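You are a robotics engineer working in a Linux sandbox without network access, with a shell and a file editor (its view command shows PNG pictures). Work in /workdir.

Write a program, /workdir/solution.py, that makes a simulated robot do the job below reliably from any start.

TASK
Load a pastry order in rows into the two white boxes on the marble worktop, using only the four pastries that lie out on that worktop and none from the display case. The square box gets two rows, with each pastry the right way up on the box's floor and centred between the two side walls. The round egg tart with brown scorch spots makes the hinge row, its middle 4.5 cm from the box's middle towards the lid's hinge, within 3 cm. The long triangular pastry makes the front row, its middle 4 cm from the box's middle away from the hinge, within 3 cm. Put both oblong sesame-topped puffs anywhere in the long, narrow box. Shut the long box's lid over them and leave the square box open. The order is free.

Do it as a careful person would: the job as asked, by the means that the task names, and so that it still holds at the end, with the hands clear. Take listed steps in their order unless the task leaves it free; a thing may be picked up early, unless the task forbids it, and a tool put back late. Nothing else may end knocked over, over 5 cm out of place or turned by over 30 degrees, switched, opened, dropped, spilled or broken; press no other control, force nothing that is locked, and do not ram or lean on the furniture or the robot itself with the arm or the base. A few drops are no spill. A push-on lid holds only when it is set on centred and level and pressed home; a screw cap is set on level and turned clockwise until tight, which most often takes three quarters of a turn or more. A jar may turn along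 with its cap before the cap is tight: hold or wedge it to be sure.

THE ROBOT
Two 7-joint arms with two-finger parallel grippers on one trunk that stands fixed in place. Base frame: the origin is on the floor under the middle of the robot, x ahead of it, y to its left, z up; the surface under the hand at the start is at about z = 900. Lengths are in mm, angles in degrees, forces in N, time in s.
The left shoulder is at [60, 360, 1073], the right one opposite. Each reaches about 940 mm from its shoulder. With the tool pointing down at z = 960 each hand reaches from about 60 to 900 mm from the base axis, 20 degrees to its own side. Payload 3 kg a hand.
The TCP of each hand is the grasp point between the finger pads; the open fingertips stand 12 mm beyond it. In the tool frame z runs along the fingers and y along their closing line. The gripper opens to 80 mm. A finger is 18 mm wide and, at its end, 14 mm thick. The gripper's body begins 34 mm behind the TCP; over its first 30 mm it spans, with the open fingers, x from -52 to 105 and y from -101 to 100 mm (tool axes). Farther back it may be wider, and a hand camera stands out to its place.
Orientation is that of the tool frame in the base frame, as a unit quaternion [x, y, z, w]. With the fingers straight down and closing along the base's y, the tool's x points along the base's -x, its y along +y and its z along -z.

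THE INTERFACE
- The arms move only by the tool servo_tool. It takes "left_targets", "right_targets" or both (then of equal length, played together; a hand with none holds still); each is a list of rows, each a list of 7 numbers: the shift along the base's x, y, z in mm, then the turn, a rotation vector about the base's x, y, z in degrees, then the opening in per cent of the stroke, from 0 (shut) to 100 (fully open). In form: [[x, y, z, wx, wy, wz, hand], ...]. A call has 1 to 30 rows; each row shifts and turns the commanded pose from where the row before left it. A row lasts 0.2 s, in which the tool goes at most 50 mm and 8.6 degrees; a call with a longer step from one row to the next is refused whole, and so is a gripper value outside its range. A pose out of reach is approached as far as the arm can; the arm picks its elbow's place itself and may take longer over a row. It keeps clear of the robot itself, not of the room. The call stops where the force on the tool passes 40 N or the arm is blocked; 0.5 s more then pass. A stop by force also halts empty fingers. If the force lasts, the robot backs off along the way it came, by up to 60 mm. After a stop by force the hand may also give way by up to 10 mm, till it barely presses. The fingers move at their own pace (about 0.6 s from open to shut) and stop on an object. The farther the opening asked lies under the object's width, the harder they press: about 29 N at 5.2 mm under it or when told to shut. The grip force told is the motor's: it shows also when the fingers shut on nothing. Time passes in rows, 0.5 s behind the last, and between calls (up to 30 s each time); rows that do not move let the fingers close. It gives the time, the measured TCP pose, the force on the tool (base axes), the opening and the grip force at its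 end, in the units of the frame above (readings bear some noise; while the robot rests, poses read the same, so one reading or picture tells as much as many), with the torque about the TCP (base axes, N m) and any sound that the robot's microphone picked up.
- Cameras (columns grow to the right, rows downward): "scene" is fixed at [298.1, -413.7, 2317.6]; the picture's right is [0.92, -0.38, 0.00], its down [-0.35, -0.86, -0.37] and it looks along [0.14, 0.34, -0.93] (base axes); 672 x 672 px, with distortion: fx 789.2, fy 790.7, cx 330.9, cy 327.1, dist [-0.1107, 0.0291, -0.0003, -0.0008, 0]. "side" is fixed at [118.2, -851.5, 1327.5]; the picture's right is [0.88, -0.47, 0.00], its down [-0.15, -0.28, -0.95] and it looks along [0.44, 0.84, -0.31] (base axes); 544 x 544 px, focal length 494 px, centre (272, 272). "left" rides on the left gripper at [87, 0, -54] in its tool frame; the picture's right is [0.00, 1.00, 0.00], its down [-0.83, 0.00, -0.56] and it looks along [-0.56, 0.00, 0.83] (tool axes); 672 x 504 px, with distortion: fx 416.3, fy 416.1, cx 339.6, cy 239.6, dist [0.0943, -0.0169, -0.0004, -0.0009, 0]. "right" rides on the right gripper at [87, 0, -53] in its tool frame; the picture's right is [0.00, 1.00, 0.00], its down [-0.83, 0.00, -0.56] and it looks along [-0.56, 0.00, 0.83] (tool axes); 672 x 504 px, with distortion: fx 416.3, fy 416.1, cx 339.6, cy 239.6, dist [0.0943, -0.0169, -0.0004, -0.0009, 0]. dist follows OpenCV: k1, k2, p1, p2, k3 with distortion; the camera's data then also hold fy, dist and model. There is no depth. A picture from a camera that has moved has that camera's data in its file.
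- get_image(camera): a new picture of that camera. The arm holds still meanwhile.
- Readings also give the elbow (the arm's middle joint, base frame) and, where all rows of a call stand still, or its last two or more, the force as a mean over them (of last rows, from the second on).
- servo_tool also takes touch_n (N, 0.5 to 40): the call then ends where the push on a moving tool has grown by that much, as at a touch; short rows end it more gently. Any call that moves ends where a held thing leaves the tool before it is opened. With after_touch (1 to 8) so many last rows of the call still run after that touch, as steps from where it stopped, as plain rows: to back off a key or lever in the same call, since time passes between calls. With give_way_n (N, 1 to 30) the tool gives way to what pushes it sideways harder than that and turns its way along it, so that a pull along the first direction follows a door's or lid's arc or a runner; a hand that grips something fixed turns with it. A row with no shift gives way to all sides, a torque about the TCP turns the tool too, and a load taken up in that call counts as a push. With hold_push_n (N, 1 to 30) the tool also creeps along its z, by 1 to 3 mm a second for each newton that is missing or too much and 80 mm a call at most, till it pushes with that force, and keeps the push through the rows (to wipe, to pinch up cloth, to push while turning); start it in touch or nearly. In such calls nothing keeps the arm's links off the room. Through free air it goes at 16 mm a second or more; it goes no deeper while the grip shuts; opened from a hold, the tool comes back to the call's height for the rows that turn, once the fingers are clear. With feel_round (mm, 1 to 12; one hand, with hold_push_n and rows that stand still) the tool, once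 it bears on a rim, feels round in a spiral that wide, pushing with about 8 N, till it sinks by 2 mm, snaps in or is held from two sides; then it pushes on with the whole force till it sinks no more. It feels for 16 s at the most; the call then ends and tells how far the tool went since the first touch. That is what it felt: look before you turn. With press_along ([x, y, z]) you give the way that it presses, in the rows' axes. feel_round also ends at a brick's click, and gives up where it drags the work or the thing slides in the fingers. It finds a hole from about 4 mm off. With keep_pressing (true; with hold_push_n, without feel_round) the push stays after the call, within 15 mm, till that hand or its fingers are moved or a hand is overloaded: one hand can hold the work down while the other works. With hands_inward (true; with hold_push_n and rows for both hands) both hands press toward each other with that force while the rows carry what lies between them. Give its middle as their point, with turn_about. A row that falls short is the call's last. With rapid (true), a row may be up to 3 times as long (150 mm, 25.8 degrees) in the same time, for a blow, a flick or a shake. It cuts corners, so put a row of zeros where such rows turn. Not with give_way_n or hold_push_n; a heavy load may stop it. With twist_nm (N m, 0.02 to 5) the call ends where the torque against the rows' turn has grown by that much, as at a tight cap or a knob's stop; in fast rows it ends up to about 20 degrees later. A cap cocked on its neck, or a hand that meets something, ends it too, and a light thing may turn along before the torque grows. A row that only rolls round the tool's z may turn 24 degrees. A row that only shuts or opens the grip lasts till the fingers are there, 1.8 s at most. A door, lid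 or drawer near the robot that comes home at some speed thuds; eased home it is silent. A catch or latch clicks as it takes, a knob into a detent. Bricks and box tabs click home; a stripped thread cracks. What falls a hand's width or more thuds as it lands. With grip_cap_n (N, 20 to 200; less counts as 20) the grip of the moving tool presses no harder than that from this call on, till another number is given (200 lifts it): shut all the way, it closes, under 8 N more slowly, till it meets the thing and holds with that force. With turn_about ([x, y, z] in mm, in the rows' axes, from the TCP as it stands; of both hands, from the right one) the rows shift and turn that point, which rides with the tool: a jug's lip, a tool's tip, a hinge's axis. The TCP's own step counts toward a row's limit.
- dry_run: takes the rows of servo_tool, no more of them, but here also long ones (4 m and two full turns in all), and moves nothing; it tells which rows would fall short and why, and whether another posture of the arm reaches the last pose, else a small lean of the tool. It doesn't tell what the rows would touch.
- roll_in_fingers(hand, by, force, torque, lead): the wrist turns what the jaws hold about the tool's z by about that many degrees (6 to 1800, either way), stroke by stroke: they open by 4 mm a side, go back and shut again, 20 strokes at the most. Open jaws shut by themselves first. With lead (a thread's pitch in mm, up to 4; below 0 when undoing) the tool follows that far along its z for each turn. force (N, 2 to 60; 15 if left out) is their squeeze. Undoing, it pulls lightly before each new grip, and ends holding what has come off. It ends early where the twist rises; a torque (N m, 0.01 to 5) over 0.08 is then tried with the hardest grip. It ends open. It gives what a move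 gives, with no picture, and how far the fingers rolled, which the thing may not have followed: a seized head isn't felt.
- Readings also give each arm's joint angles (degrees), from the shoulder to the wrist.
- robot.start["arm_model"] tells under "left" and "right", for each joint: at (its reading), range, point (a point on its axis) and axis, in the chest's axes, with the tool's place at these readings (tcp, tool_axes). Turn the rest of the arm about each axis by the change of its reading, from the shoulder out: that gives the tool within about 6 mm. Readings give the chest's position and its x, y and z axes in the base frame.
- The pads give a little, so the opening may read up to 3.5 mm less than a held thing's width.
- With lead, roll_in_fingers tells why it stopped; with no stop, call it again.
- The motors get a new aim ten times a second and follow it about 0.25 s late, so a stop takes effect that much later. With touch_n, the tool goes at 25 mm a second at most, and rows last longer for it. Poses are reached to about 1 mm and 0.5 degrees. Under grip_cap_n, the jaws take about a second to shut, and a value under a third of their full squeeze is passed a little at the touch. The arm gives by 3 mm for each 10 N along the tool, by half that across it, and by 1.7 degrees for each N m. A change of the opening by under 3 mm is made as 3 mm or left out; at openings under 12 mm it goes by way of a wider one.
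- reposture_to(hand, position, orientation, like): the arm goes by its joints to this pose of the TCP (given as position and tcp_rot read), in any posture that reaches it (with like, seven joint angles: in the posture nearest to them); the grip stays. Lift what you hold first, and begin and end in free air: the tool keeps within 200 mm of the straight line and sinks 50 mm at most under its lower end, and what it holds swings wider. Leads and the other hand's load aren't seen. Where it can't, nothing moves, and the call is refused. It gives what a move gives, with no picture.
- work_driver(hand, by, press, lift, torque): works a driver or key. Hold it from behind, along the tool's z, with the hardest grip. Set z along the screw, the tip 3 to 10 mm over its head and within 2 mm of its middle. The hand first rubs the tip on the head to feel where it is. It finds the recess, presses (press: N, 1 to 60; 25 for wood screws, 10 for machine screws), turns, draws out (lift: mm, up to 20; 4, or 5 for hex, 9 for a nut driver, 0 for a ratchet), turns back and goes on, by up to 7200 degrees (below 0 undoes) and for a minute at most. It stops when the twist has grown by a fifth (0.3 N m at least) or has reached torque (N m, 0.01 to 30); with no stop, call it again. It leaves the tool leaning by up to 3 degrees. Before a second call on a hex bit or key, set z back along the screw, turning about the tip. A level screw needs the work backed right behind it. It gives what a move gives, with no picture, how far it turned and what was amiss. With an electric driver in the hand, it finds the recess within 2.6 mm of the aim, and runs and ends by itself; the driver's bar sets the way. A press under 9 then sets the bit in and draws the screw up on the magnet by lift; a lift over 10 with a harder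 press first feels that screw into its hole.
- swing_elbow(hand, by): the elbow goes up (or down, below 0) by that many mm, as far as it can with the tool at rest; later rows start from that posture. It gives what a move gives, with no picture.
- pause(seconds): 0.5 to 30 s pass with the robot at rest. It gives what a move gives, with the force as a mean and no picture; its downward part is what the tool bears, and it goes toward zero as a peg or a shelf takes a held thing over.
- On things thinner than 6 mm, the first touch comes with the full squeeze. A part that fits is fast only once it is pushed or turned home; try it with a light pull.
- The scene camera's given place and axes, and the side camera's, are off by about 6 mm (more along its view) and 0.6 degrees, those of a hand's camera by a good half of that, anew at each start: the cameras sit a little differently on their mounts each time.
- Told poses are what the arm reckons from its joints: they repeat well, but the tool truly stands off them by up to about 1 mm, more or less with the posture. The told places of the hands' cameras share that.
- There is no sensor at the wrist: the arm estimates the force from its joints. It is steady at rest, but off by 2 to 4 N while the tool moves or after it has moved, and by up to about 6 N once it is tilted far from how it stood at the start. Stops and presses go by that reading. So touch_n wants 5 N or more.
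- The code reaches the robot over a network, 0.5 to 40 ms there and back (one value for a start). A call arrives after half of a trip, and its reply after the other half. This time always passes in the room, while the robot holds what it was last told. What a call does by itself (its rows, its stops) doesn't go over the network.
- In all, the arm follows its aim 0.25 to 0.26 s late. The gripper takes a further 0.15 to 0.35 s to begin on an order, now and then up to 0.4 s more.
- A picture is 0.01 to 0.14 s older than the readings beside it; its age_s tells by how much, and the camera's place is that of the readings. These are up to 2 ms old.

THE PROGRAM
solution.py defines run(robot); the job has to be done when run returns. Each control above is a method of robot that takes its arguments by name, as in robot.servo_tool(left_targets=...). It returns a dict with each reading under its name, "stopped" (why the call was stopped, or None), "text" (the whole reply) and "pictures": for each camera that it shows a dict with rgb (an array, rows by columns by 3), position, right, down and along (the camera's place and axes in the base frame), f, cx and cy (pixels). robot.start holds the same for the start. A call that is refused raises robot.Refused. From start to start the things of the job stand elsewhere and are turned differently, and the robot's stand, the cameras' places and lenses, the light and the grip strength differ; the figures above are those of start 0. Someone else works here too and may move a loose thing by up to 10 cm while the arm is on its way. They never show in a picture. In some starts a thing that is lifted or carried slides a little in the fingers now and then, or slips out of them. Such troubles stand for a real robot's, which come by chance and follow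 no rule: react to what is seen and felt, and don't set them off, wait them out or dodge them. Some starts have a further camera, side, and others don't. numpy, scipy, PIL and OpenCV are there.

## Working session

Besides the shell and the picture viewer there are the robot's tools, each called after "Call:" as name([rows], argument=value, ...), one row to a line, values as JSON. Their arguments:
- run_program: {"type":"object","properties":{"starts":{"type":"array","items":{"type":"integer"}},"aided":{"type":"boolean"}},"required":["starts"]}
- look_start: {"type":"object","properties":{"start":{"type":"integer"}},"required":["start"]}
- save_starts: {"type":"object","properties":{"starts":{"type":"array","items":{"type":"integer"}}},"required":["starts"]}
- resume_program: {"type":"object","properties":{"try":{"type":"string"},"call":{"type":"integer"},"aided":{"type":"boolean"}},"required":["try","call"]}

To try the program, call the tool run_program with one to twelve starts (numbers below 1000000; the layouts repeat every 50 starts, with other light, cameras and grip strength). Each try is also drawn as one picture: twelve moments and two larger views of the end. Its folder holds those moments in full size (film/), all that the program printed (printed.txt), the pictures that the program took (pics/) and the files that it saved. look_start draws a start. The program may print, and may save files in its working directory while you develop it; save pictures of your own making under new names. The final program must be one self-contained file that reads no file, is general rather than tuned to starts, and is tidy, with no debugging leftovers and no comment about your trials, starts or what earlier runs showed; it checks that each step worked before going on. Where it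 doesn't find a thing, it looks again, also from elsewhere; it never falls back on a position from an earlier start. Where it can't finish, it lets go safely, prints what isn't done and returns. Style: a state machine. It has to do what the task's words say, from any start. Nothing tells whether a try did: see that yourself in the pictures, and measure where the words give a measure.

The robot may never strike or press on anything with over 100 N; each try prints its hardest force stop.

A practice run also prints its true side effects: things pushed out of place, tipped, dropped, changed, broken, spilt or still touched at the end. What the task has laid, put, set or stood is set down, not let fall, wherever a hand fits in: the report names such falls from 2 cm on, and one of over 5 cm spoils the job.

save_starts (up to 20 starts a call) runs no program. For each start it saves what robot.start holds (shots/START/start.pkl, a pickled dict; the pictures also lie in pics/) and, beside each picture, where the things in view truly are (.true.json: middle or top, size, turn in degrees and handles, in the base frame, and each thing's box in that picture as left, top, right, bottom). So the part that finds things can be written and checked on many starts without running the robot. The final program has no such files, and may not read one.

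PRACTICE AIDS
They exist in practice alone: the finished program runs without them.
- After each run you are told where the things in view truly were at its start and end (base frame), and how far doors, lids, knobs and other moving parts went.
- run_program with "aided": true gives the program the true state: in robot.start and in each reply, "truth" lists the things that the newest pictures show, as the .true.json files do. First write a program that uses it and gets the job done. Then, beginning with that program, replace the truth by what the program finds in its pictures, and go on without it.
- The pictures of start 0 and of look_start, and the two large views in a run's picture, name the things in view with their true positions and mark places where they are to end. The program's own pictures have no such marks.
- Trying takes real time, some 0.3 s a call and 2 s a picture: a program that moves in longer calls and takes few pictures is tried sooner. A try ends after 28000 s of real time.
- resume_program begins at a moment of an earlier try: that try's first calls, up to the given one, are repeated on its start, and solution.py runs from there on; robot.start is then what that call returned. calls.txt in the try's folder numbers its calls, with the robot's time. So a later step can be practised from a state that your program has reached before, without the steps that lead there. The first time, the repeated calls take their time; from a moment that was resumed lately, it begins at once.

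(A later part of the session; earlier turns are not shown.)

```bash
cd /workdir && wc -l src/*.py && cat src/a_base.py src/b_view.py
```

```text
   92 src/a_base.py
  186 src/b_view.py
  148 src/c_box.py
  142 src/d_pastry.py
  246 src/e_arm.py
  415 src/f_plan.py
  386 src/g_job.py
 1615 total
"""Load a pastry order into two boxes and shut the long one.

Lengths are in mm, angles in degrees, forces in N; places are in the robot's base frame.
"""
import itertools
import math
from collections import Counter
from contextlib import suppress
from dataclasses import dataclass
from enum import Enum, auto
from functools import cached_property

import cv2
import numpy as np
from scipy.sparse.csgraph import dijkstra
from scipy.spatial import KDTree
from scipy.spatial.transform import Rotation

HANDS = ("left", "right")
TABLE, FLOOR = 900.0, 4.0
UP = np.array([0.0, 0.0, 1.0])


class Trouble(Exception):
    """A step did not work out."""


# ---------------------------------------------------------------- geometry

def heading(yaw):
    return np.array([math.cos(math.radians(yaw)), math.sin(math.radians(yaw)), 0.0])


def bearing(vector):
    return math.degrees(math.atan2(vector[1], vector[0]))


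def wrap(angle, period=360.0):
    return (angle + period / 2) % period - period / 2


def norm(vectors):
    return np.linalg.norm(vectors, axis=-1)


def spin(axis, angles):
    """Rotation matrices about a unit axis, one for each angle."""
    x, y, z = axis
    k = np.array([[0, -z, y], [z, 0, -x], [-y, x, 0]], float)
    a = np.radians(angles)[..., None, None]
    return np.eye(3) + np.sin(a) * k + (1 - np.cos(a)) * (k @ k)


def placed(points, places):
    """Points of a thing that stands on the worktop, for each of its places (x, y, yaw)."""
    places = np.asarray(places, float)
    origin = places[..., None, :3] * [1, 1, 0] + TABLE * UP
    return points @ spin(UP, -places[..., 2]) + origin


def level_grid(low, high, pitch, z):
    """Rows of points between two corners, at a height over the worktop."""
    xs, ys = np.meshgrid(np.arange(low[0], high[0], pitch), np.arange(low[1], high[1], pitch))
    return np.dstack([xs, ys, np.full(xs.shape, TABLE + z)])


def dotted(corners, spacing):
    """Evenly spaced points along a polyline, and its direction at each of them."""
    points, directions = [], []
    corners = np.asarray(corners, float)
    for a, b in zip(corners, corners[1:]):
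        count = max(1, round(norm(b - a) / spacing))
        points += [a + (b - a) * (i + 0.5) / count for i in range(count)]
        directions += [(b - a) / norm(b - a)] * count
    return np.array(points), np.array(directions)


def climb(score, start, steps, levels):
    """Local maximum of a score that rates many parameter rows at once, by ever finer steps."""
    best, steps = np.array(start, float), np.array(steps, float)
    moves = np.array(list(itertools.product((0, -1, 1), repeat=len(best))))
    for _ in range(levels):
        for _ in range(12):
            values = score(best + moves * steps)
            winner = int(values.argmax())
            best = best + moves[winner] * steps
            if winner == 0:
                break
        steps /= 2
    return best, float(values[winner])


# ---------------------------------------------------------------- pictures

# Outline of one dark finger pad as the hand's camera sees it (tool frame, jaws fully open).
PAD = np.array([(9, -49.8, 8.7), (9, -39.0, 8.3), (0, -39.5, 9.4), (-4, -39.4, 8.2),
                (-9, -40.7, 5.3), (-6, -39.5, -1.8), (-9, -40.8, -6.5), (-9, -49.3, -6.7),
                (9, -49.0, -7.0), (9, -50.1, -6.7), (9, -49.8, 8.7)])


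def sample(image, pixels):
    """Bilinear readings of an image; zero outside it."""
    flat = pixels.reshape(-1, 2)
    grid = np.zeros((-(-len(flat) // 512) * 512, 2), np.float32)
    grid[:len(flat)] = flat
    values = cv2.remap(image, grid.reshape(-1, 512, 2), None, cv2.INTER_LINEAR)
    return values.reshape(len(grid), -1)[:len(flat)].reshape(pixels.shape[:-1] + image.shape[2:])


def soften(image, blur):
    return cv2.GaussianBlur(image, (0, 0), blur)


def disc(radius):
    return cv2.getStructuringElement(cv2.MORPH_ELLIPSE, (2 * radius + 1,) * 2)


def outlines(mask):
    return cv2.findContours(mask, cv2.RETR_EXTERNAL, cv2.CHAIN_APPROX_NONE)[0]


class View:
    """A picture from a hand's camera, with the pose and opening that the hand had.

    The mount tells how the camera sits off its told place: a shift, then a small turn about the TCP.
    """

    def __init__(self, picture, tcp, axes, gap, mount):
        self.rgb = picture["rgb"]
        self.tcp, self.axes, self.gap, self.mount = tcp, axes, gap, mount
        self.told_eye = np.array(picture["position"], float)
        self.told_frame = np.array([picture["right"], picture["down"], picture["along"]], float)
        self.focal = np.array([picture["f"], picture.get("fy", picture["f"])], float)
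        self.centre = np.array([picture["cx"], picture["cy"]], float)
        self.dist = np.array(picture.get("dist", [0] * 5), float)
        self.shade = np.log(self.rgb.astype(np.float32).mean(2) + 12)
        self.slopes = {}

    @property
    def eye(self):
        shift, turn = self.mount @ self.axes.T
        return self.told_eye + shift + np.cross(turn, self.told_eye - self.tcp)

    @property
    def frame(self):
        return self.told_frame + np.cross(self.axes @ self.mount[1], self.told_frame)

    def pixel(self, points):
        x, y, depth = np.moveaxis((points - self.eye) @ self.frame.T, -1, 0)
        depth = np.maximum(depth, 1e-3)
        x, y = x / depth, y / depth
        k1, k2, p1, p2, k3 = self.dist
        r = np.minimum(x * x + y * y, 2.0)
        gain = 1 + r * (k1 + r * (k2 + r * k3)) + np.clip(2 * (p1 * y + p2 * x), -0.1, 0.1)
        return np.stack([x * gain + p2 * r, y * gain + p1 * r], -1) * self.focal + self.centre

    def rays(self, pixels):
        flat = (np.asarray(pixels, float).reshape(-1, 1, 2) - self.centre) / self.focal
        return cv2.undistortPoints(flat, np.eye(3), self.dist)[:, 0] @ self.frame[:2] + self.frame[2]

    def ground(self, pixels, z):
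        """Where the pixels' rays meet the level z."""
        rays = self.rays(pixels)
        return self.eye + rays * ((z - self.eye[2]) / np.minimum(rays[:, 2], -1e-3))[:, None]

    @cached_property
    def free(self):
        """Mask of the pixels that show the room: neither a finger nor the picture's border."""
        free = np.zeros(self.shade.shape, np.uint8)
        free[3:-3, 3:-3] = 1
        for side, slab in itertools.product((-1, 1), (((-1, 16, 11), (-1, 16, -9)), ((3, 16, -6), (16, 28, -26)))):
            corners = [(x, side * (self.gap / 2 + y), z) for *ys, z in slab for y in ys for x in (-11, 11)]
            outline = self.pixel(np.array(corners) @ self.axes.T + self.tcp)
            cv2.fillConvexPoly(free, cv2.convexHull(outline.astype(np.int32)), 0)
        return free

    @cached_property
    def tint(self):
        """Log red, green and blue, each relative to the grey of the worktop."""
        log = np.log(soften(self.rgb.astype(np.float32), 0.8) + 12)
        grey = (np.ptp(log, axis=2) < 0.45) & (self.free > 0)
        return np.moveaxis(log - (np.median(log[grey], axis=0) if grey.any() else np.median(log)), -1, 0)

    @cached_property
    def red(self):
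        red, green, blue = self.tint
        return ((red - green > 0.45) & (green - blue < 0.22 * (red - blue))).astype(np.uint8)

    @cached_property
    def dark(self):
        """Mask of the larger dark or brown things."""
        red, green, blue = self.tint
        mask = (((green < -1.0) | (red - blue > 0.45)) & (self.baked == 0)).astype(np.uint8)
        return cv2.morphologyEx(cv2.morphologyEx(mask, cv2.MORPH_OPEN, disc(3)), cv2.MORPH_CLOSE, disc(20))

    @cached_property
    def pale(self):
        """Mask of where white card may be: well away from all that is dark or red."""
        return 1 - cv2.dilate(self.dark | self.red, disc(4))

    @cached_property
    def baked(self):
        """Mask of pastry: golden patches, grown into their paler and browner rims but not into warm shadows."""
        red, green, blue = self.tint
        warmth, rim = red - blue, int(np.clip(7000 / max(self.eye[2] - TABLE, 1), 12, 70))
        plain = np.float32(warmth < 0.75)
        glow = cv2.blur(warmth * plain, (2 * rim,) * 2) / (cv2.blur(plain, (2 * rim,) * 2) + 0.02)
        warm = (warmth > 0.35 + np.clip(np.minimum(2 * glow - 0.1, 0.1 - 0.8 * red), 0, 0.45)) & (self.red == 0) & self.free
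        mask = (green - blue > 0.7) & (green > -1.0) & warm
        mask = cv2.morphologyEx(cv2.morphologyEx(mask, cv2.MORPH_CLOSE, disc(3)), cv2.MORPH_OPEN, disc(3))
        for _ in range(rim):
            mask |= cv2.dilate(mask, disc(1)) & warm
        mask = cv2.morphologyEx(mask, cv2.MORPH_CLOSE, disc(2))
        return cv2.drawContours(mask, outlines(mask), -1, 1, -1)

    def shows(self, mask, points):
        return sample(mask, np.round(self.pixel(points))) > 0

    def detail(self, blur):
        """The pastry's outline and the pattern on it at this scale, less its shading."""
        mask = np.float32(cv2.morphologyEx(self.baked, cv2.MORPH_CLOSE, disc(14)))
        fine, broad = (soften(self.shade * mask, b) / (soften(mask, b) + 1e-4) for b in (blur, 3 * blur))
        return np.tanh((fine - broad) / 0.08) * mask + 5 * (soften(mask, blur) - soften(mask, 3 * blur))

    def slope(self, blur):
        """Gradient of the log brightness, scaled so that a step reads as its height."""
        if blur not in self.slopes:
            soft = soften(self.shade, blur)
            self.slopes[blur] = np.dstack(np.gradient(soft)[::-1]) * np.float32(2.5 * math.hypot(blur, 1))
        return self.slopes[blur]

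    def edge(self, points, directions, blur):
        """The points' pixels, and the step in brightness across and along their lines."""
        pixels = self.pixel(points)
        way = self.pixel(points + directions * 0.2) - pixels
        way /= norm(way)[..., None] + 1e-9
        slope = sample(self.slope(blur), pixels)
        return pixels, slope[..., 0] * way[..., 1] - slope[..., 1] * way[..., 0], (slope * way).sum(-1)


def camera_shift(views):
    """How far the camera sits off its told place, from where the finger pads appear."""
    def score(shifts, blur):
        total = 0
        for view in views:
            points, ways = dotted(PAD + [0, 40 - view.gap / 2, 0], blur)
            points = np.vstack([points, points * [1, -1, 1]]) - shifts[:, None]
            ways = np.vstack([ways, ways * [-1, 1, -1]])
            _, across, _ = view.edge(points @ view.axes.T + view.tcp, ways @ view.axes.T, blur)
            total = total + np.tanh(across / 1.2).mean(1) / len(views)
        return total

    grid = np.array(list(itertools.product(np.arange(-14, 14.1, 2), repeat=3)))
    start, _ = climb(lambda s: score(s, 4.0), grid[score(grid, 4.0).argmax()], [1] * 3, 2)
    return climb(lambda s: score(s, 1.0), start, [0.5] * 3, 4)[0]


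def camera_turn(views):
    """The camera's turn on its mount, in radians, with which the views agree on the marble's veins."""
    spots = np.array([view.ground(view.centre, TABLE)[0] for view in views])
    grid = level_grid(spots.min(0) - 350, spots.max(0) + 350, 5, 0).reshape(-1, 3)
    masks = [view.shows(cv2.erode(view.free, disc(12)), grid) & (norm(grid - view.eye) < 900) for view in views]

    def score(turns, images):
        total, energy = np.zeros((len(turns), len(grid))), 1e-6
        for view, seen, image in zip(views, masks, images):
            veins = sample(image, view.pixel(grid[seen] - np.cross((turns @ view.axes.T)[:, None], grid[seen] - view.tcp)))
            total[:, seen] += veins
            energy = energy + (veins ** 2).sum(1)
        return (total ** 2).sum(1) / energy

    turn = np.zeros(3)
    for blur in (4.0, 1.5):
        images = [np.tanh((soften(view.shade, blur) - soften(view.shade, 3 * blur)) / 0.02) for view in views]
        turn, _ = climb(lambda turns: score(turns, images), turn, [blur / 1150] * 3, 2)
    return turn
```

```bash
cd /workdir && cat src/e_arm.py
```

```text
# ---------------------------------------------------------------- arms

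# A pose is (x, y, z, yaw, pitch, roll). With the last three at 0 the fingers point down and the
# camera is on the robot's side; yaw is not wrapped, so it also tells which way the wrist is wound.
OPEN, TOUCH, BRISK, GENTLE = 80.0, 7.0, 90.0, 35.0
CAMERA, GAZE = np.array([87.0, 0.0, -54.0]), np.array([-0.56, 0.0, 0.83])
# Blocks as (x0, x1, y0, y1, z0, z1) in the tool frame, mirrored in y; the fingers' y counts from the pad.
FINGER_BLOCKS = np.array([(-9, 9, 0, 15, -7, 11), (-10, 10, 4, 21, -16, -6), (-10, 10, 10, 26, -36, -15)], float)
HAND_BLOCKS = np.array([(-17, 17, -102, 102, -60, -34), (-23, 23, -102, 102, -108, -55), (-52, 0, -17, 17, -84, -44),
                        (-30, 30, -93, 93, -152, -108), (-44, 44, -30, 30, -160, -108)], float)
HAND_RODS = (((93, 0, -63), (92, 0, -63), 20), ((20, 0, -96), (85, 0, -68), 8), ((0, 0, -140), (0, 0, -260), 46))


def tool_axes(poses):
    poses = np.asarray(poses, float)
    return spin(UP, poses[..., 3]) @ np.diag([-1.0, 1, -1]) @ spin((0, 1, 0), poses[..., 4]) @ spin((1, 0, 0), poses[..., 5])


def shifted(pose, shift):
    return pose + np.r_[shift, 0, 0, 0]


def at_height(pose, z):
    return np.r_[pose[:2], z, pose[3:]]


def between(poses, step, turn):
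    """The poses, with more put in so that none is more than a step or a turn from the next."""
    dense = [poses[0]]
    for a, b in zip(poses, poses[1:]):
        count = max(1, math.ceil(max(norm((b - a)[:3]) / step, abs(b - a)[3:].sum() / turn)))
        dense += list(np.linspace(a, b, count + 1)[1:])
    return np.array(dense)


def rod_distance(points, a, b):
    offset, rod = points - a, b - a
    share = np.clip((offset * rod).sum(-1) / (rod * rod).sum(-1), 0, 1)
    return norm(offset - share[..., None] * rod)


class Arm:
    """One arm: its kinematics and bulk, its moves and its camera."""

    def __init__(self, robot, hand):
        self.robot, self.hand, self.side = robot, hand, 1 if hand == "left" else -1
        model, chest = robot.start["arm_model"][hand], np.array(robot.start["chest axes"])
        origin = np.array(robot.start["chest position"])
        self.rest, self.limits = np.array(model["at"]), np.array(model["range"])
        self.pivots, self.axles = np.array(model["point"]) @ chest + origin, np.array(model["axis"]) @ chest
        self.axles /= norm(self.axles)[:, None]
        self.rest_tcp = np.array(model["tcp"]) @ chest + origin
        self.rest_axes = Rotation.from_matrix((np.array(model["tool_axes"]) @ chest).T).as_matrix()
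        self.shoulder = self.pivots[0]
        self.mount = np.zeros((2, 3))
        self.note(robot.start)
        self.aim, self.asked = self.pose, min(self.gap, OPEN)

    def winding(self, pose):
        """By how many half turns the pose has the wrist wound from the middle of its range."""
        return (pose[3] - bearing(pose[:3] - self.shoulder) - self.side * self.limits[6].mean()) / 180

    def wound(self, pose):
        """The pose with its yaw taken into the range that the wrist can turn through."""
        return pose - np.array([0, 0, 0, 360, 0, 0]) * round(self.winding(pose) / 2)

    def lookout(self, angle, from_behind=False):
        """A pose high over the worktop, so many degrees outward from straight ahead of the shoulder."""
        radius, rise, turn, pitch = (640, 430, 180, 20) if from_behind else (410, 460, 0, 13)
        spot = self.shoulder + radius * heading(self.side * angle)
        return self.wound(np.r_[spot[:2], TABLE + rise, self.side * angle + turn, pitch, 0])

    def chain(self, joints):
        turn, shift = np.tile(np.eye(3), (len(joints), 1, 1)), np.zeros((len(joints), 3))
        pivots, axles = [], []
        for j, (pivot, axle) in enumerate(zip(self.pivots, self.axles)):
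            pivots.append(turn @ pivot + shift)
            axles.append(turn @ axle)
            turn = turn @ spin(axle, joints[:, j] - self.rest[j])
            shift = pivots[-1] - turn @ pivot
        return turn @ self.rest_tcp + shift, turn @ self.rest_axes, np.stack(pivots, 1), np.stack(axles, 1)

    def solve(self, poses):
        """Joint angles with the elbow up for each pose, and whether they reach it with room to spare."""
        out = poses[:, :3] - self.shoulder
        azimuth, goal = np.degrees(np.arctan2(out[:, 1], out[:, 0])), tool_axes(poses)
        joints = np.tile([0.0, 20, 0, 95, 0, 100, 0], (len(poses), 1))
        joints[:, 0], joints[:, 6] = -self.side * azimuth, self.side * (poses[:, 3] - azimuth)
        for _ in range(14):
            tcp, axes, pivots, axles = self.chain(joints)
            error = np.hstack([(poses[:, :3] - tcp) / 300, np.cross(axes, goal, axis=1).sum(2) / 2])
            effect = np.dstack([np.cross(axles, tcp[:, None] - pivots) / 300, axles])
            effect[:, 2] = 0
            step = (effect @ np.linalg.solve(effect.transpose(0, 2, 1) @ effect + 1e-3 * np.eye(6), error[..., None]))[..., 0]
            joints += np.degrees(step / np.maximum(1, abs(step).max(1, keepdims=True) / 0.5))
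        spare = np.minimum(joints - self.limits[:, 0], self.limits[:, 1] - joints).min(1)
        return joints, (norm(error) < 0.003) & (spare > 4) & (joints[:, 3] > 40)

    def clearance(self, poses, gap, obstacles, load=None):
        """Least distance of the hand, wrist, forearm and load from the obstacle points, for each pose."""
        joints, reached = self.solve(poses)
        _, axes, pivots, axles = self.chain(joints)
        blocks = np.vstack([FINGER_BLOCKS + np.array([0, 0, 1, 1, 0, 0]) * gap / 2, HAND_BLOCKS]).astype(np.float32)
        corners = np.array([(x, side * y, z) for block in blocks for side in (-1, 1)
                            for x, y, z in itertools.product(*block.reshape(3, 2))])
        room = np.full(len(poses), -99.0)
        for i in np.flatnonzero(reached):
            tcp, up = poses[i, :3], axes[i, 2]
            points = obstacles - tcp
            points = (points[(points[:, 2] > -60) & (norm(points[:, :2]) < 150 + np.maximum(points[:, 2], 0))] @ axes[i]).astype(np.float32)
            least = tcp[2] - TABLE + min((corners @ up).min() + 2, np.dot(HAND_RODS[0][0], up) - HAND_RODS[0][2])
            if len(points):
                x, y, z = points[:, :1], abs(points[:, 1:2]), points[:, 2:]
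                over = [np.maximum(blocks[:, 2 * k] - v, v - blocks[:, 2 * k + 1]) for k, v in enumerate((x, y, z))]
                deepest = np.maximum.reduce(over).min()
                least = min(least, deepest if deepest < 0 else np.sqrt(sum(np.maximum(o, 0) ** 2 for o in over).min()))
                wrist, back = (pivots[i, 5] - tcp) @ axes[i], axles[i, 4] @ axes[i]
                back = back * np.sign(axles[i, 4] @ (pivots[i, 3] - pivots[i, 5]))
                aside = np.cross(wrist, UP) / norm(wrist[:2])
                rods = HAND_RODS + (() if points[:, 2].min() > -110 else (
                    (wrist * UP, wrist, 50), (wrist, wrist + 80 * aside, 55),
                    (wrist + 88 * aside, wrist + 80 * aside + 150 * back, 42),
                    (wrist + 45 * aside + 180 * back, wrist + 300 * back, 62)))
                for a, b, radius in rods:
                    least = min(least, rod_distance(points, np.float32(a), np.float32(b)).min() - radius)
                if load is not None:
                    least = min(least, load.distance(points))
            room[i] = min(least, 30)
        return room

    def note(self, reply):
        self.gap, self.squeeze = reply[self.hand + "_finger_gap"], reply[self.hand + "_grasp_force"]
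        self.support = reply[self.hand + "_ft_force"][2]
        self.tcp = np.array(reply[self.hand + "_position"], float)
        self.axes = Rotation.from_quat(reply[self.hand + "_tcp_rot"]).as_matrix()
        yaw, pitch, roll = Rotation.from_matrix(self.axes @ np.diag([-1.0, 1, -1])).as_euler("ZYX", degrees=True)
        about = bearing(self.tcp - self.shoulder) + self.side * reply[self.hand + "_joint angles"][6]
        self.pose = np.r_[self.tcp, about + wrap(yaw - about), pitch, -roll]

    def servo(self, rows, **options):
        rows = [[*map(float, row), float(self.asked / OPEN * 100)] for row in rows]
        reply = self.robot.servo_tool(**{self.hand + "_targets": rows}, **options)
        self.note(reply)
        return reply["stopped"]

    def follow(self, goal, speed, touch=None):
        """Go straight to a pose. Gives the reason if a force stopped the hand on the way.

        The robot also stops when a light grip eases; only a look tells whether the load has gone.
        """
        for _ in range(8):
            poses = between([self.aim, goal], speed * 0.2, min(8.0, speed / 15))
            axes = Rotation.from_matrix(tool_axes(poses))
            rows = np.hstack([np.diff(poses[:, :3], axis=0), (axes[1:] * axes[:-1].inv()).as_rotvec(degrees=True)])
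            calls = (self.servo(rows[i:i + 30], **({"touch_n": touch} if touch else {})) for i in range(0, len(rows), 30))
            stopped = next(filter(None, calls), None)
            off = self.pose - goal
            self.aim = self.pose if stopped or norm(off[:3]) > 2 or norm(off[3:]) > 1.5 else goal
            if "left the tool" not in (stopped or ""):
                break
        return stopped

    def go(self, goal, speed):
        stopped = self.follow(goal, speed)
        if not stopped and self.aim is not goal:
            stopped = self.follow(goal, speed / 2)
        if stopped or norm(self.pose - goal) > 6:
            raise Trouble(f"the {self.hand} hand did not get there: {stopped or 'out of reach'}")

    def lower(self, goal, speed, touch=TOUCH):
        """Go to a pose, stopping at a touch. Tells whether the hand got there."""
        self.follow(goal, speed, touch)
        return norm(self.tcp - goal[:3]) < 4

    def wedge(self, gap):
        """Rise, set the jaws to a gap and ease them down the pastry's sides. Tells whether they got back down.

        This presses soft food much less than closing the jaws on it does.
        """
        z = self.aim[2]
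        self.go(shifted(self.aim, 27 * UP), GENTLE)
        self.jaws(gap)
        self.asked += 1.0  # Too small a change to move the jaws; it keeps them from clamping once they touch.
        free = self.support
        for _ in range(25):
            if self.aim[2] < z + 0.1 or self.support - free > 12:
                break
            self.step_down(min(2.5, self.aim[2] - z))
        return self.tcp[2] < z + 3

    def bear_down(self, force, depth):
        """Go down in tiny steps till the fingertips bear on something with a force. Tells whether they do."""
        readings = []
        for _ in range(round(depth / 0.7)):
            self.step_down(0.7)
            readings.append(self.support)
            if self.support - np.percentile(readings, 35) > force:
                return True
        return False

    def step_down(self, step):
        stopped = self.servo([(0, 0, -step, 0, 0, 0)])
        self.aim = self.pose if stopped else shifted(self.aim, -step * UP)

    def swing(self, *poses):
        """Go through poses in free air by the joints, which keeps the elbow up."""
        for pose, joints in zip(poses, self.solve(np.array(poses))[0]):
            self.note(self.robot.reposture_to(hand=self.hand, position=pose[:3].tolist(), like=joints.tolist(),
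                                              orientation=Rotation.from_matrix(tool_axes(pose)).as_quat().tolist()))
            self.aim = self.pose
            if norm(self.pose - pose) > 15:
                raise Trouble(f"the {self.hand} arm was held up")
        self.wait(0.6)
        self.aim = self.pose

    def jaws(self, gap, settle=1.0):
        if gap != self.asked:
            self.asked = gap
            self.servo([np.zeros(6)])
            self.wait(settle)

    def wait(self, seconds):
        self.note(self.robot.pause(seconds=seconds))

    def pinch(self):
        """The force between the jaws, as a mean of the noisy readings."""
        total = self.squeeze
        for _ in range(4):
            self.wait(0.5)
            total += self.squeeze
        return total / 5

    def look(self):
        picture = self.robot.get_image(camera=self.hand)["pictures"][self.hand]
        return View(picture, self.tcp, self.axes, self.gap, self.mount)

    def pan(self, poses):
        """Views from poses high over the worktop; the hand then goes back to rest."""
        views = []
        for pose in poses:
            self.swing(pose)
            views.append(self.look())
        self.swing(self.lookout(45))
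        return views
```

```bash
cd /workdir && cat src/f_plan.py
```

```text
# ---------------------------------------------------------------- the worktop

class Load:
    """A pastry in the hand: its pose in the tool frame, and the pattern that it showed when gripped."""

    BLURS = (9.0, 2.5)

    def __init__(self, shape, foot, yaw, view):
        self.shape = shape
        self.origin, self.axes = (foot - view.tcp) @ view.axes, view.axes.T @ spin(UP, yaw)
        self.level = self.axes[:, 2]
        pixels = np.argwhere((cv2.dilate(view.baked, disc(14)) & cv2.erode(view.free, disc(12)))[::8, ::8])[:, ::-1] * 8
        if len(pixels) < 50:
            raise Trouble(f"the {shape.name} does not show between the fingers")
        points = (view.eye - foot + view.rays(pixels)[:, None] * np.arange(25, 170)[:, None]) @ spin(UP, yaw)
        distances = np.maximum(shape.distance(points), 0)
        near = distances.min(1) < 8
        self.points = points[near, distances[near].argmin(1)]
        self.pattern = {blur: sample(view.detail(blur), pixels[near]) for blur in self.BLURS}

    @property
    def tilt(self):
        return math.degrees(math.acos(min(1.0, self.level @ self.axes[:, 2])))

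    def distance(self, points):
        return self.shape.distance((points - self.origin) @ self.axes).min()

    def track(self, view, top):
        """Follow the pastry's slide and tilt between the fingers. Tells whether it is still seen there."""
        details = {blur: view.detail(blur) for blur in self.BLURS}
        shown = ~top.hides((self.points @ self.axes.T + self.origin) @ view.axes.T + view.tcp - 4 * UP, view.eye)

        def moved(changes):
            turns = spin((0, 1, 0), changes[:, 3]) @ spin(UP, changes[:, 4])
            return changes[:, :3] + turns @ self.origin, turns @ self.axes

        def rate(changes, blur):
            origins, axes = moved(changes)
            pixels = view.pixel((self.points[shown] @ axes.transpose(0, 2, 1) + origins[:, None]) @ view.axes.T + view.tcp)
            seen, pattern = sample(details[blur], pixels), self.pattern[blur][shown]
            return seen @ pattern / (norm(seen) * norm(pattern) + 1e-6) - abs(changes).sum(1) / 400

        coarse, fine = self.BLURS
        seeds = np.array(list(itertools.product(range(-16, 17, 2), (-2, 0, 2), range(0, 13, 2), range(-24, 25, 4), (0,))), float)
        change, _ = climb(lambda c: rate(c, coarse), seeds[rate(seeds, coarse).argmax()], [1, 1, 1, 2, 2], 2)
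        change, rating = climb(lambda c: rate(c, fine), change, [0.4, 0.4, 0.4, 0.8, 0.8], 2)
        if rating > 0.4:
            (self.origin,), (self.axes,) = moved(change[None])
        return rating > 0.4

    def pose_for(self, place, floor, like):
        """The hand's pose, leaning like the given one, that sets the pastry down at a place."""
        pose = like.copy()
        if self.shape is not TART:
            pose[3] += wrap(place[2] - bearing(tool_axes(pose) @ self.axes[:, 0]), 180)
        middle = self.shape.size[2] / 2 * UP
        pose[:3] = np.r_[place[:2], floor + 1] + middle - tool_axes(pose) @ (self.origin + self.axes @ middle)
        pose[2] = max(pose[2], like[2])
        return pose


class Worktop:
    """What is known to be where, and the ways for a hand to move among it."""

    def __init__(self):
        self.square, self.long = Box("square box", 180, 180, 50, 115), Box("long box", 190, 100, 52, 98)
        self.boxes = (self.square, self.long)
        self.pastries = []
        self.clutter = np.zeros((0, 3))
        self.feet = np.zeros((0, 3))
        self.ahead = 0.0

    def find_wall(self, views):
        """Direction and distance of the wall, from the dark joint along its foot."""
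        grid = level_grid(self.feet.min(0) - 100, self.feet.max(0) + 450, 4, 0)
        dark, looks = np.zeros((2, *grid.shape[:2]))
        for view in views:
            seen = view.shows(view.free, grid)
            dark += seen * np.tanh(sample(cv2.morphologyEx(view.shade, cv2.MORPH_BLACKHAT, disc(5)), view.pixel(grid)) / 0.3)
            looks += seen
        lines = []
        for ahead in bearing(self.feet.min(0) + self.feet.max(0)) + np.arange(-40, 40, 0.4):
            front = (self.feet @ heading(ahead)).min()
            steps = np.maximum((grid @ heading(ahead) - front - 400) // 4, 0).astype(int).ravel()
            profile = np.bincount(steps, dark.ravel()) / (np.bincount(steps, looks.ravel()) + 300)
            contrast = profile[5:-4] - np.maximum(profile[1:-8], profile[9:])
            lines.append((contrast.max(), ahead, front + 422 + 4 * contrast.argmax()))
        return max(lines)[1:]

    def chart(self, views):
        """Note where there surely is worktop, what else stands on it, and the wall behind."""
        frames = [placed(box.wire(box.lid, 10)[0], box.place) for box in self.boxes]
        things = np.vstack([p.skin for p in self.pastries] + frames)
        self.feet = np.vstack([self.feet, things[things[:, 2] < TABLE + 5]])
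        self.ahead, wall = self.find_wall(views)
        wall = max(wall - 15, (things @ heading(self.ahead)).max() + 60)
        found = [placed(np.array([(wall, y, z) for y in range(-800, 800, 30) for z in range(0, 400, 30)]), (0, 0, self.ahead))]
        low, high = self.feet.min(0) - 300, self.feet.max(0) + 300
        found += [self.carve(views, [view.dark | view.baked for view in views], level_grid(low, high, 6, z), 3) for z in (30, 55, 80)]
        found += [self.carve(views, [view.red for view in views], level_grid(low, high, 6, z), 0) for z in (12, 26)]
        found = np.vstack(found)
        self.clutter = found[(KDTree(things).query(found)[0] > 15) & ~np.any([box.covers(found, 5) for box in self.boxes], axis=0)
                             & (found @ heading(self.ahead) > (self.feet @ heading(self.ahead)).min() - 40)]

    def carve(self, views, masks, grid, least):
        """The outline of the points that nearly all views show within their masks, less the known pastries."""
        points = grid.reshape(-1, 3)
        looks, hits = np.zeros((2, len(points)))
        for view, mask in zip(views, masks):
            mask = cv2.dilate(mask, disc(2))
            for pastry in self.pastries:
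                cv2.fillConvexPoly(mask, cv2.convexHull(np.int32(view.pixel(pastry.skin).clip(-2000, 2000))), 0)
            seen = view.shows(view.free, points) & ~self.hides(points, view.eye)
            looks += seen
            hits += seen & view.shows(mask, points)
        solid = cv2.morphologyEx(np.uint8(hits > 0.74 * looks).reshape(grid.shape[:2]), cv2.MORPH_OPEN, disc(least))
        return grid[solid > cv2.erode(solid, disc(1))]

    def move_box(self, box, place):
        """Take a box to stand at another place, and with it what lies inside."""
        for pastry in self.pastries:
            if box.covers(pastry.foot, -15):
                spot = placed(box.local(pastry.foot)[None], place)[0]
                pastry.expect(np.r_[spot[:2], pastry.place[2] + wrap(place[2] - box.place[2])])
        box.place = place

    def others(self, box):
        return [other for other in self.boxes if other is not box]

    def hides(self, points, eye):
        return np.any([box.hides(points, eye) for box in self.boxes], axis=0)

    def supports(self, place, margin):
        """Whether a place lies, by a margin, within the strip of worktop on which things were seen."""
        feet, spot = (self.feet @ spin(UP, self.ahead))[:, :2], (np.r_[place[:2], 0] @ spin(UP, self.ahead))[:2]
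        return (np.minimum(spot - feet.min(0), feet.max(0) - spot) + [0, 130]).min() > margin

    def obstacles(self, without=None):
        """Points of all that a hand must keep off, but for one pastry or for one box's lid."""
        parts = [self.clutter] + [p.skin for p in self.pastries if p is not without]
        return np.vstack(parts + [box.skin(box.panels(box.lid)[:4 if box is without else 6]) for box in self.boxes])

    def route(self, arm, goal, obstacles, load=None):
        """Poses that lead the hand to the goal in straight lines; a load stays low and over the worktop."""
        ends = np.array([arm.aim, goal])
        own = np.maximum(arm.clearance(ends, arm.gap, obstacles, load), -8)

        def clear(poses):
            needed = (own - 2 + norm(poses[:, None, :3] - ends[:, :3]) / 12).min(1)
            return arm.clearance(poses, arm.gap, obstacles, load) >= np.minimum(needed, 16)

        asides = [0 * UP] + [far * heading(way + far) for way in range(0, 360, 60) for far in (90, 240)]
        nodes = [np.r_[(end[:3] + aside)[:2], z, other[3:]] for end, other, aside in itertools.product(ends, ends, asides)
                 for z in {max(end[2], TABLE + rise) for rise in (0, 110, 200, 280, 350)}]
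        nodes = np.vstack([ends, np.array(nodes)[clear(np.array(nodes))]])
        costs = norm(nodes[:, None, :3] - nodes[:, :3]) + 1.5 * norm(nodes[:, None, 3:] - nodes[:, 3:]) + 60
        if load:
            risks = np.array([(node[2] - TABLE) / 200 + 3 * (not self.supports(node, 0)) for node in nodes])
            costs *= risks[:, None] + risks
        passed = set()
        for _ in range(1500):
            before = dijkstra(costs, indices=1, return_predecessors=True)[1]
            if before[0] < 0:
                break
            path = [0]
            while path[-1] != 1:
                path.append(before[path[-1]])
            for a, b in zip(path, path[1:]):
                if (a, b) not in passed and not clear(between(nodes[[a, b]], 18, 8)[1:]).all():
                    costs[a, b] = costs[b, a] = np.inf
                    break
                passed.add((a, b))
            else:
                return nodes[path[1:]]
        raise Trouble(f"no free way for the {arm.hand} hand")

    def viewpoint(self, arms, points, distances, views, lowest):
        """The arm and pose that best show the points, from another side than the given views do."""
        middle, obstacles, options = points.mean(0), self.obstacles(), []
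        for arm in arms:
            poses = np.array([(0, 0, 0, yaw, pitch, 0) for yaw in range(0, 360, 30) for pitch in (-15, 5, 25)], float)
            poses = np.array([arm.wound(shifted(pose, middle - tool_axes(pose) @ (CAMERA + GAZE * distance)))
                              for pose in poses for distance in distances])
            for pose in poses[(arm.clearance(poses, OPEN, obstacles) > 25) & (poses[:, 2] > lowest)]:
                axes = tool_axes(pose)
                eye = pose[:3] + axes @ CAMERA
                fresh = min([norm(axes @ GAZE - view.frame[2]) for view in views] + [0.6])
                effort = norm(pose - arm.aim) / 4000 + norm(eye - middle) / 1000
                options.append((fresh - self.hides(points, eye).mean() - effort, arm, pose))
        if not options:
            raise Trouble("no place to look from")
        return max(options, key=lambda option: option[0])[1:]


# ---------------------------------------------------------------- plans

class Means(Enum):
    LIFT = auto()
    PUSH = auto()
    DRAG = auto()


@dataclass(frozen=True)
class Grip:
    """Where the fingers go in a pastry's frame, their openings, and the heights, turns and leans that will do."""
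    means: Means
    x: float
    y: float
    heights: tuple
    wide: float
    release: float
    snug: float = 0
    holding: float = 0
    turns: tuple = (0, 180)
    rolls: tuple = (0,)

    @cached_property
    def holds(self):
        """(cost, (pitch, roll)), the surest hold first."""
        return sorted((abs(pitch) / 6 + abs(roll), (pitch, roll)) for pitch in PITCHES for roll in self.rolls)

    def pose(self, place, z, turn, hold):
        return np.r_[placed(np.array([[self.x, self.y, 0]]), place)[0, :2], z, place[2] + turn, hold]

    def run_up(self, place):
        """How the fingers travel before a push meets the pastry."""
        return 6.0 * heading(place[2] + self.turns[0]) * (self.means is Means.PUSH)


def pushing(shape, way, gap=34):
    """The grip in which the sides of both fingers touch a pastry to push it that way."""
    faces = np.array([(9, side * (gap / 2 + y), 0) for side in (-1, 1) for y in (0, 12)]) @ spin(UP, -way)
    back = next(d for d in range(120, 0, -1) if shape.beyond((faces - d * heading(way))[:, :2]).min() < 0)
    return Grip(Means.PUSH, *(-back * heading(way))[:2], (22, 27), gap, gap, turns=(way, way + 180))


PITCHES = (0, -5, -9, -13, -18, -25, -33, 8, 16, 25, 33, 42, 52)
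ROLLS, ALL_ROUND = (0, -5, 5, -10, 10), tuple(range(0, 360, 15))
LIFTS = {SESAME: Grip(Means.LIFT, 0, 0, (20, 23), wide=52, release=52, snug=47, holding=41.6, rolls=ROLLS),
         TART: Grip(Means.LIFT, 0, 0, (21, 24), wide=80, release=77, snug=73, holding=65.3, turns=ALL_ROUND),
         TRIANGLE: Grip(Means.LIFT, -3, 0, (15, 17), wide=80, release=77, snug=75, holding=65.5, rolls=ROLLS)}
PUSHES = {SESAME: [pushing(SESAME, way) for way in (90, -90)] + [pushing(SESAME, way, 20) for way in (0, 180)],
          TART: [pushing(TART, way) for way in range(0, 360, 45)],
          TRIANGLE: [pushing(TRIANGLE, way) for way in (90, -90)]}
DRAGS = {SESAME: Grip(Means.DRAG, 0, 0, (44,), wide=20, release=20),
         TART: Grip(Means.DRAG, 0, 0, (40,), wide=24, release=24, turns=ALL_ROUND),
         TRIANGLE: Grip(Means.DRAG, 0, -8, (44,), wide=16, release=16, turns=ALL_ROUND)}


def way_out(pose, boxed=False):
    """The poses by which a hand rises from a pastry; it looks from the last of them."""
    return np.array([pose, shifted(pose, 30 * UP), shifted(pose, 30 * UP + 40 * (UP if boxed else -tool_axes(pose)[:, 2]))])


def tightness(room):
    return np.where(room < 0.5, np.inf, np.maximum(9 - room, 0) ** 2 / 8)


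@dataclass
class Stand:
    """A hand's pose at a pastry that lies at a place."""
    cost: float
    arm: Arm
    hold: tuple
    pose: np.ndarray
    place: np.ndarray


@dataclass
class Move:
    """A pastry's move, into its box (boxed) or to another place."""
    pastry: Pastry
    grip: Grip
    pick: Stand
    put: Stand
    boxed: bool


class Planner:
    """Finds the next move for one pastry."""

    def __init__(self, top, arms, pastry):
        self.top, self.arms, self.pastry, self.shape = top, arms, pastry, pastry.shape
        self.grip, self.obstacles = LIFTS[pastry.shape], top.obstacles(pastry)

    @cached_property
    def targets(self):
        """Free places in its box at which the pastry may be set down, each with a cost."""
        if self.shape is SESAME:
            box, options = self.top.long, [(side * x, 0, 90, abs(x - 37) / 4) for side in (-1, 1) for x in (37, 40, 33)]
        elif self.shape is TART:
            box, options = self.top.square, [(x, y, 90, abs(x) / 2 + (45 - y) / 3) for x in (0, -8, 8) for y in (45, 40, 35)]
        else:
            box, options = self.top.square, [(0, -21, turn, 0) for turn in (0, 180)]
        places = [(np.r_[box.at(x, y)[:2], box.place[2] + turn], cost) for x, y, turn, cost in options]
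        return [(place, cost) for place, cost in places if self.elbow_room(place) > 0]

    def stand(self, arm, grip, hold, places, gap, boxed=False, near=None):
        """The cheapest way to stand at any of the places with this hold, or None."""
        turns = [turn for turn in grip.turns if not boxed or abs(wrap(turn, 180)) < 20]
        heights = grip.heights[0] + np.arange(0, 10, 3) if boxed else grip.heights
        options = [(cost + (z - heights[0]) / 2, arm.wound(grip.pose(place, floor_at(place, self.top.boxes) + z, turn, hold)), place)
                   for (place, cost), turn, z in itertools.product(places, turns, heights)]
        if near is not None:
            options = [min(options, key=lambda option: norm(option[1] - near))]
        costs, poses, places = map(np.array, zip(*options))
        if norm(poses[:, :2] - arm.shoulder[:2]).min() > 880:
            return None
        room = arm.clearance(poses, gap, self.obstacles)
        costs = costs + np.array([arm.winding(pose) for pose in poses]) ** 4 + (30 - room) / 40
        best, limit = None, np.inf
        for i in np.argsort(costs + tightness(room)):
            if costs[i] + tightness(room[i]) >= limit:
                break
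            way = way_out(poses[i], boxed)
            cost = costs[i] + tightness(arm.clearance(between(way, 14, 10), gap, self.obstacles).min())
            if cost < limit and not boxed:
                cost += self.blindness(way[0 if grip.means is Means.LIFT else 1], places[i])
            if cost < limit:
                best, limit = Stand(cost, arm, hold, poses[i], places[i]), cost
        return best

    def blindness(self, pose, place):
        """The cost of the boxes hiding the pastry's near half from the hand's camera."""
        skin, eye = placed(self.shape.skin, place), pose[:3] + tool_axes(pose) @ CAMERA
        hidden = self.top.hides(skin[np.argsort(norm(skin - eye))[:len(skin) // 2]], eye).mean()
        return 20 * hidden ** 2 if hidden < 0.5 else np.inf

    def pick(self, arm, grip, hold, near=None):
        place = self.pastry.place - grip.run_up(self.pastry.place)
        return self.stand(arm, grip, hold, [(place, 0)], grip.wide, near=near)

    def put(self, arm, hold):
        return self.stand(arm, self.grip, hold, self.targets, self.grip.release, boxed=True)

    def cheapest(self, grip, stand, spread):
        """What stand(arm, hold) gives for the holds that cost at most a spread more than each arm's best."""
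        found = []
        for arm in self.arms:
            limit = np.inf
            for cost, hold in grip.holds:
                cost += 2 * self.pastry.failures[arm, hold]
                if cost < limit and (option := stand(arm, hold)):
                    option.cost += cost
                    limit = min(limit, option.cost + spread)
                    found.append(option)
        return sorted(found, key=lambda option: option.cost)

    @cached_property
    def puts(self):
        return self.cheapest(self.grip, self.put, 4) if self.targets else []

    def direct(self):
        """The move that brings the pastry into its box in one go, or None."""
        best, limit = None, np.inf
        for put in self.puts:
            if put.cost < limit and (pick := self.pick(put.arm, self.grip, put.hold)) and pick.cost + put.cost < limit:
                best, limit = Move(self.pastry, self.grip, pick, put, True), pick.cost + put.cost
        return best

    def slide(self, grip, pick, place, margin):
        """The move that slides the pastry straight to a place, or None if something is in the way."""
        turn = pick.pose[3] - pick.place[2]
        start, end = (grip.pose(p, pick.pose[2], turn, pick.hold) for p in (self.pastry.place, place))
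        room = pick.arm.clearance(between([start, *way_out(end)], 12, 6), grip.release, self.obstacles).min()
        gaps = [self.elbow_room(p) for p in np.linspace(self.pastry.place, place, 12)]
        if room > 0.5 and min(gaps) > min(gaps[0] - 1, margin):
            return Move(self.pastry, grip, pick, Stand(float(tightness(room)), pick.arm, pick.hold, end, place), False)
        return None

    def elbow_room(self, place):
        low = self.obstacles[self.obstacles[:, 2] < TABLE + 40]
        return self.shape.beyond(((low - np.r_[place[:2], 0]) @ spin(UP, place[2]))[:, :2]).min()

    def nudge(self, spot):
        """The move that pushes the pastry, which lies in its box, up to a spot; or None."""
        place = self.pastry.place
        grip = max(PUSHES[self.shape], key=lambda g: g.run_up(place) @ (spot - self.pastry.foot))
        picks = self.cheapest(grip, lambda arm, hold: self.pick(arm, grip, hold), 1)
        goal = np.r_[spot[:2], place[2] + wrap(self.top.square.place[2] - place[2], 180) * (self.shape is TRIANGLE)]
        return next(filter(None, (self.slide(grip, pick, goal, -3) for pick in picks)), None)

    def staging(self):
        """A move to a place on the worktop from where the pastry can go into its box, or None."""
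        start = self.pastry.place
        puts = [put for arm in self.arms for put in [p for p in self.puts if p.arm is arm][:4]]
        grips = [self.grip, *PUSHES[self.shape], DRAGS[self.shape]]
        picks = [(grip, pick) for grip in grips
                 for pick in self.cheapest(grip, lambda arm, hold, g=grip: self.pick(arm, g, hold), 1)[:3]]
        steps = [(far / 40 + abs(turn) / 20, far * heading(start[2] + way) + turn * UP)
                 for far in (25, 45, 70, 100, 130, 170, 220, 280) for way in range(0, 360, 15)
                 for turn in ((0,) if self.shape is TART else (0, -20, 20, -45, 45, 90))]
        best, limit = None, np.inf
        for cost, step in sorted(steps, key=lambda s: s[0]) if puts and picks else ():
            place = start + step
            if cost + min(p.cost for p in puts) + min(p.cost for _, p in picks) >= limit:
                break
            if not self.top.supports(place, 20) or self.elbow_room(place) < 12:
                continue
            onward = [(put, self.stand(put.arm, self.grip, put.hold, [(place, 0)], self.grip.wide + 10)) for put in puts]
            cost += min((put.cost + 3 * pick.cost for put, pick in onward if pick), default=np.inf)
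            for grip, pick in picks:
                if cost + pick.cost >= limit:
                    continue
                if grip.means is Means.LIFT:
                    put = self.stand(pick.arm, grip, pick.hold, [(place, 0)], grip.release)
                    move = put and Move(self.pastry, grip, pick, put, False)
                else:
                    ahead = grip.means is Means.DRAG or abs(wrap(bearing(step) - bearing(grip.run_up(start)))) < 16
                    move = ahead and step[2] == 0 and self.slide(grip, pick, place, 4)
                if move and (total := cost + pick.cost + move.put.cost + 3 * (grip.means is Means.DRAG)) < limit:
                    best, limit = move, total
        return best
```

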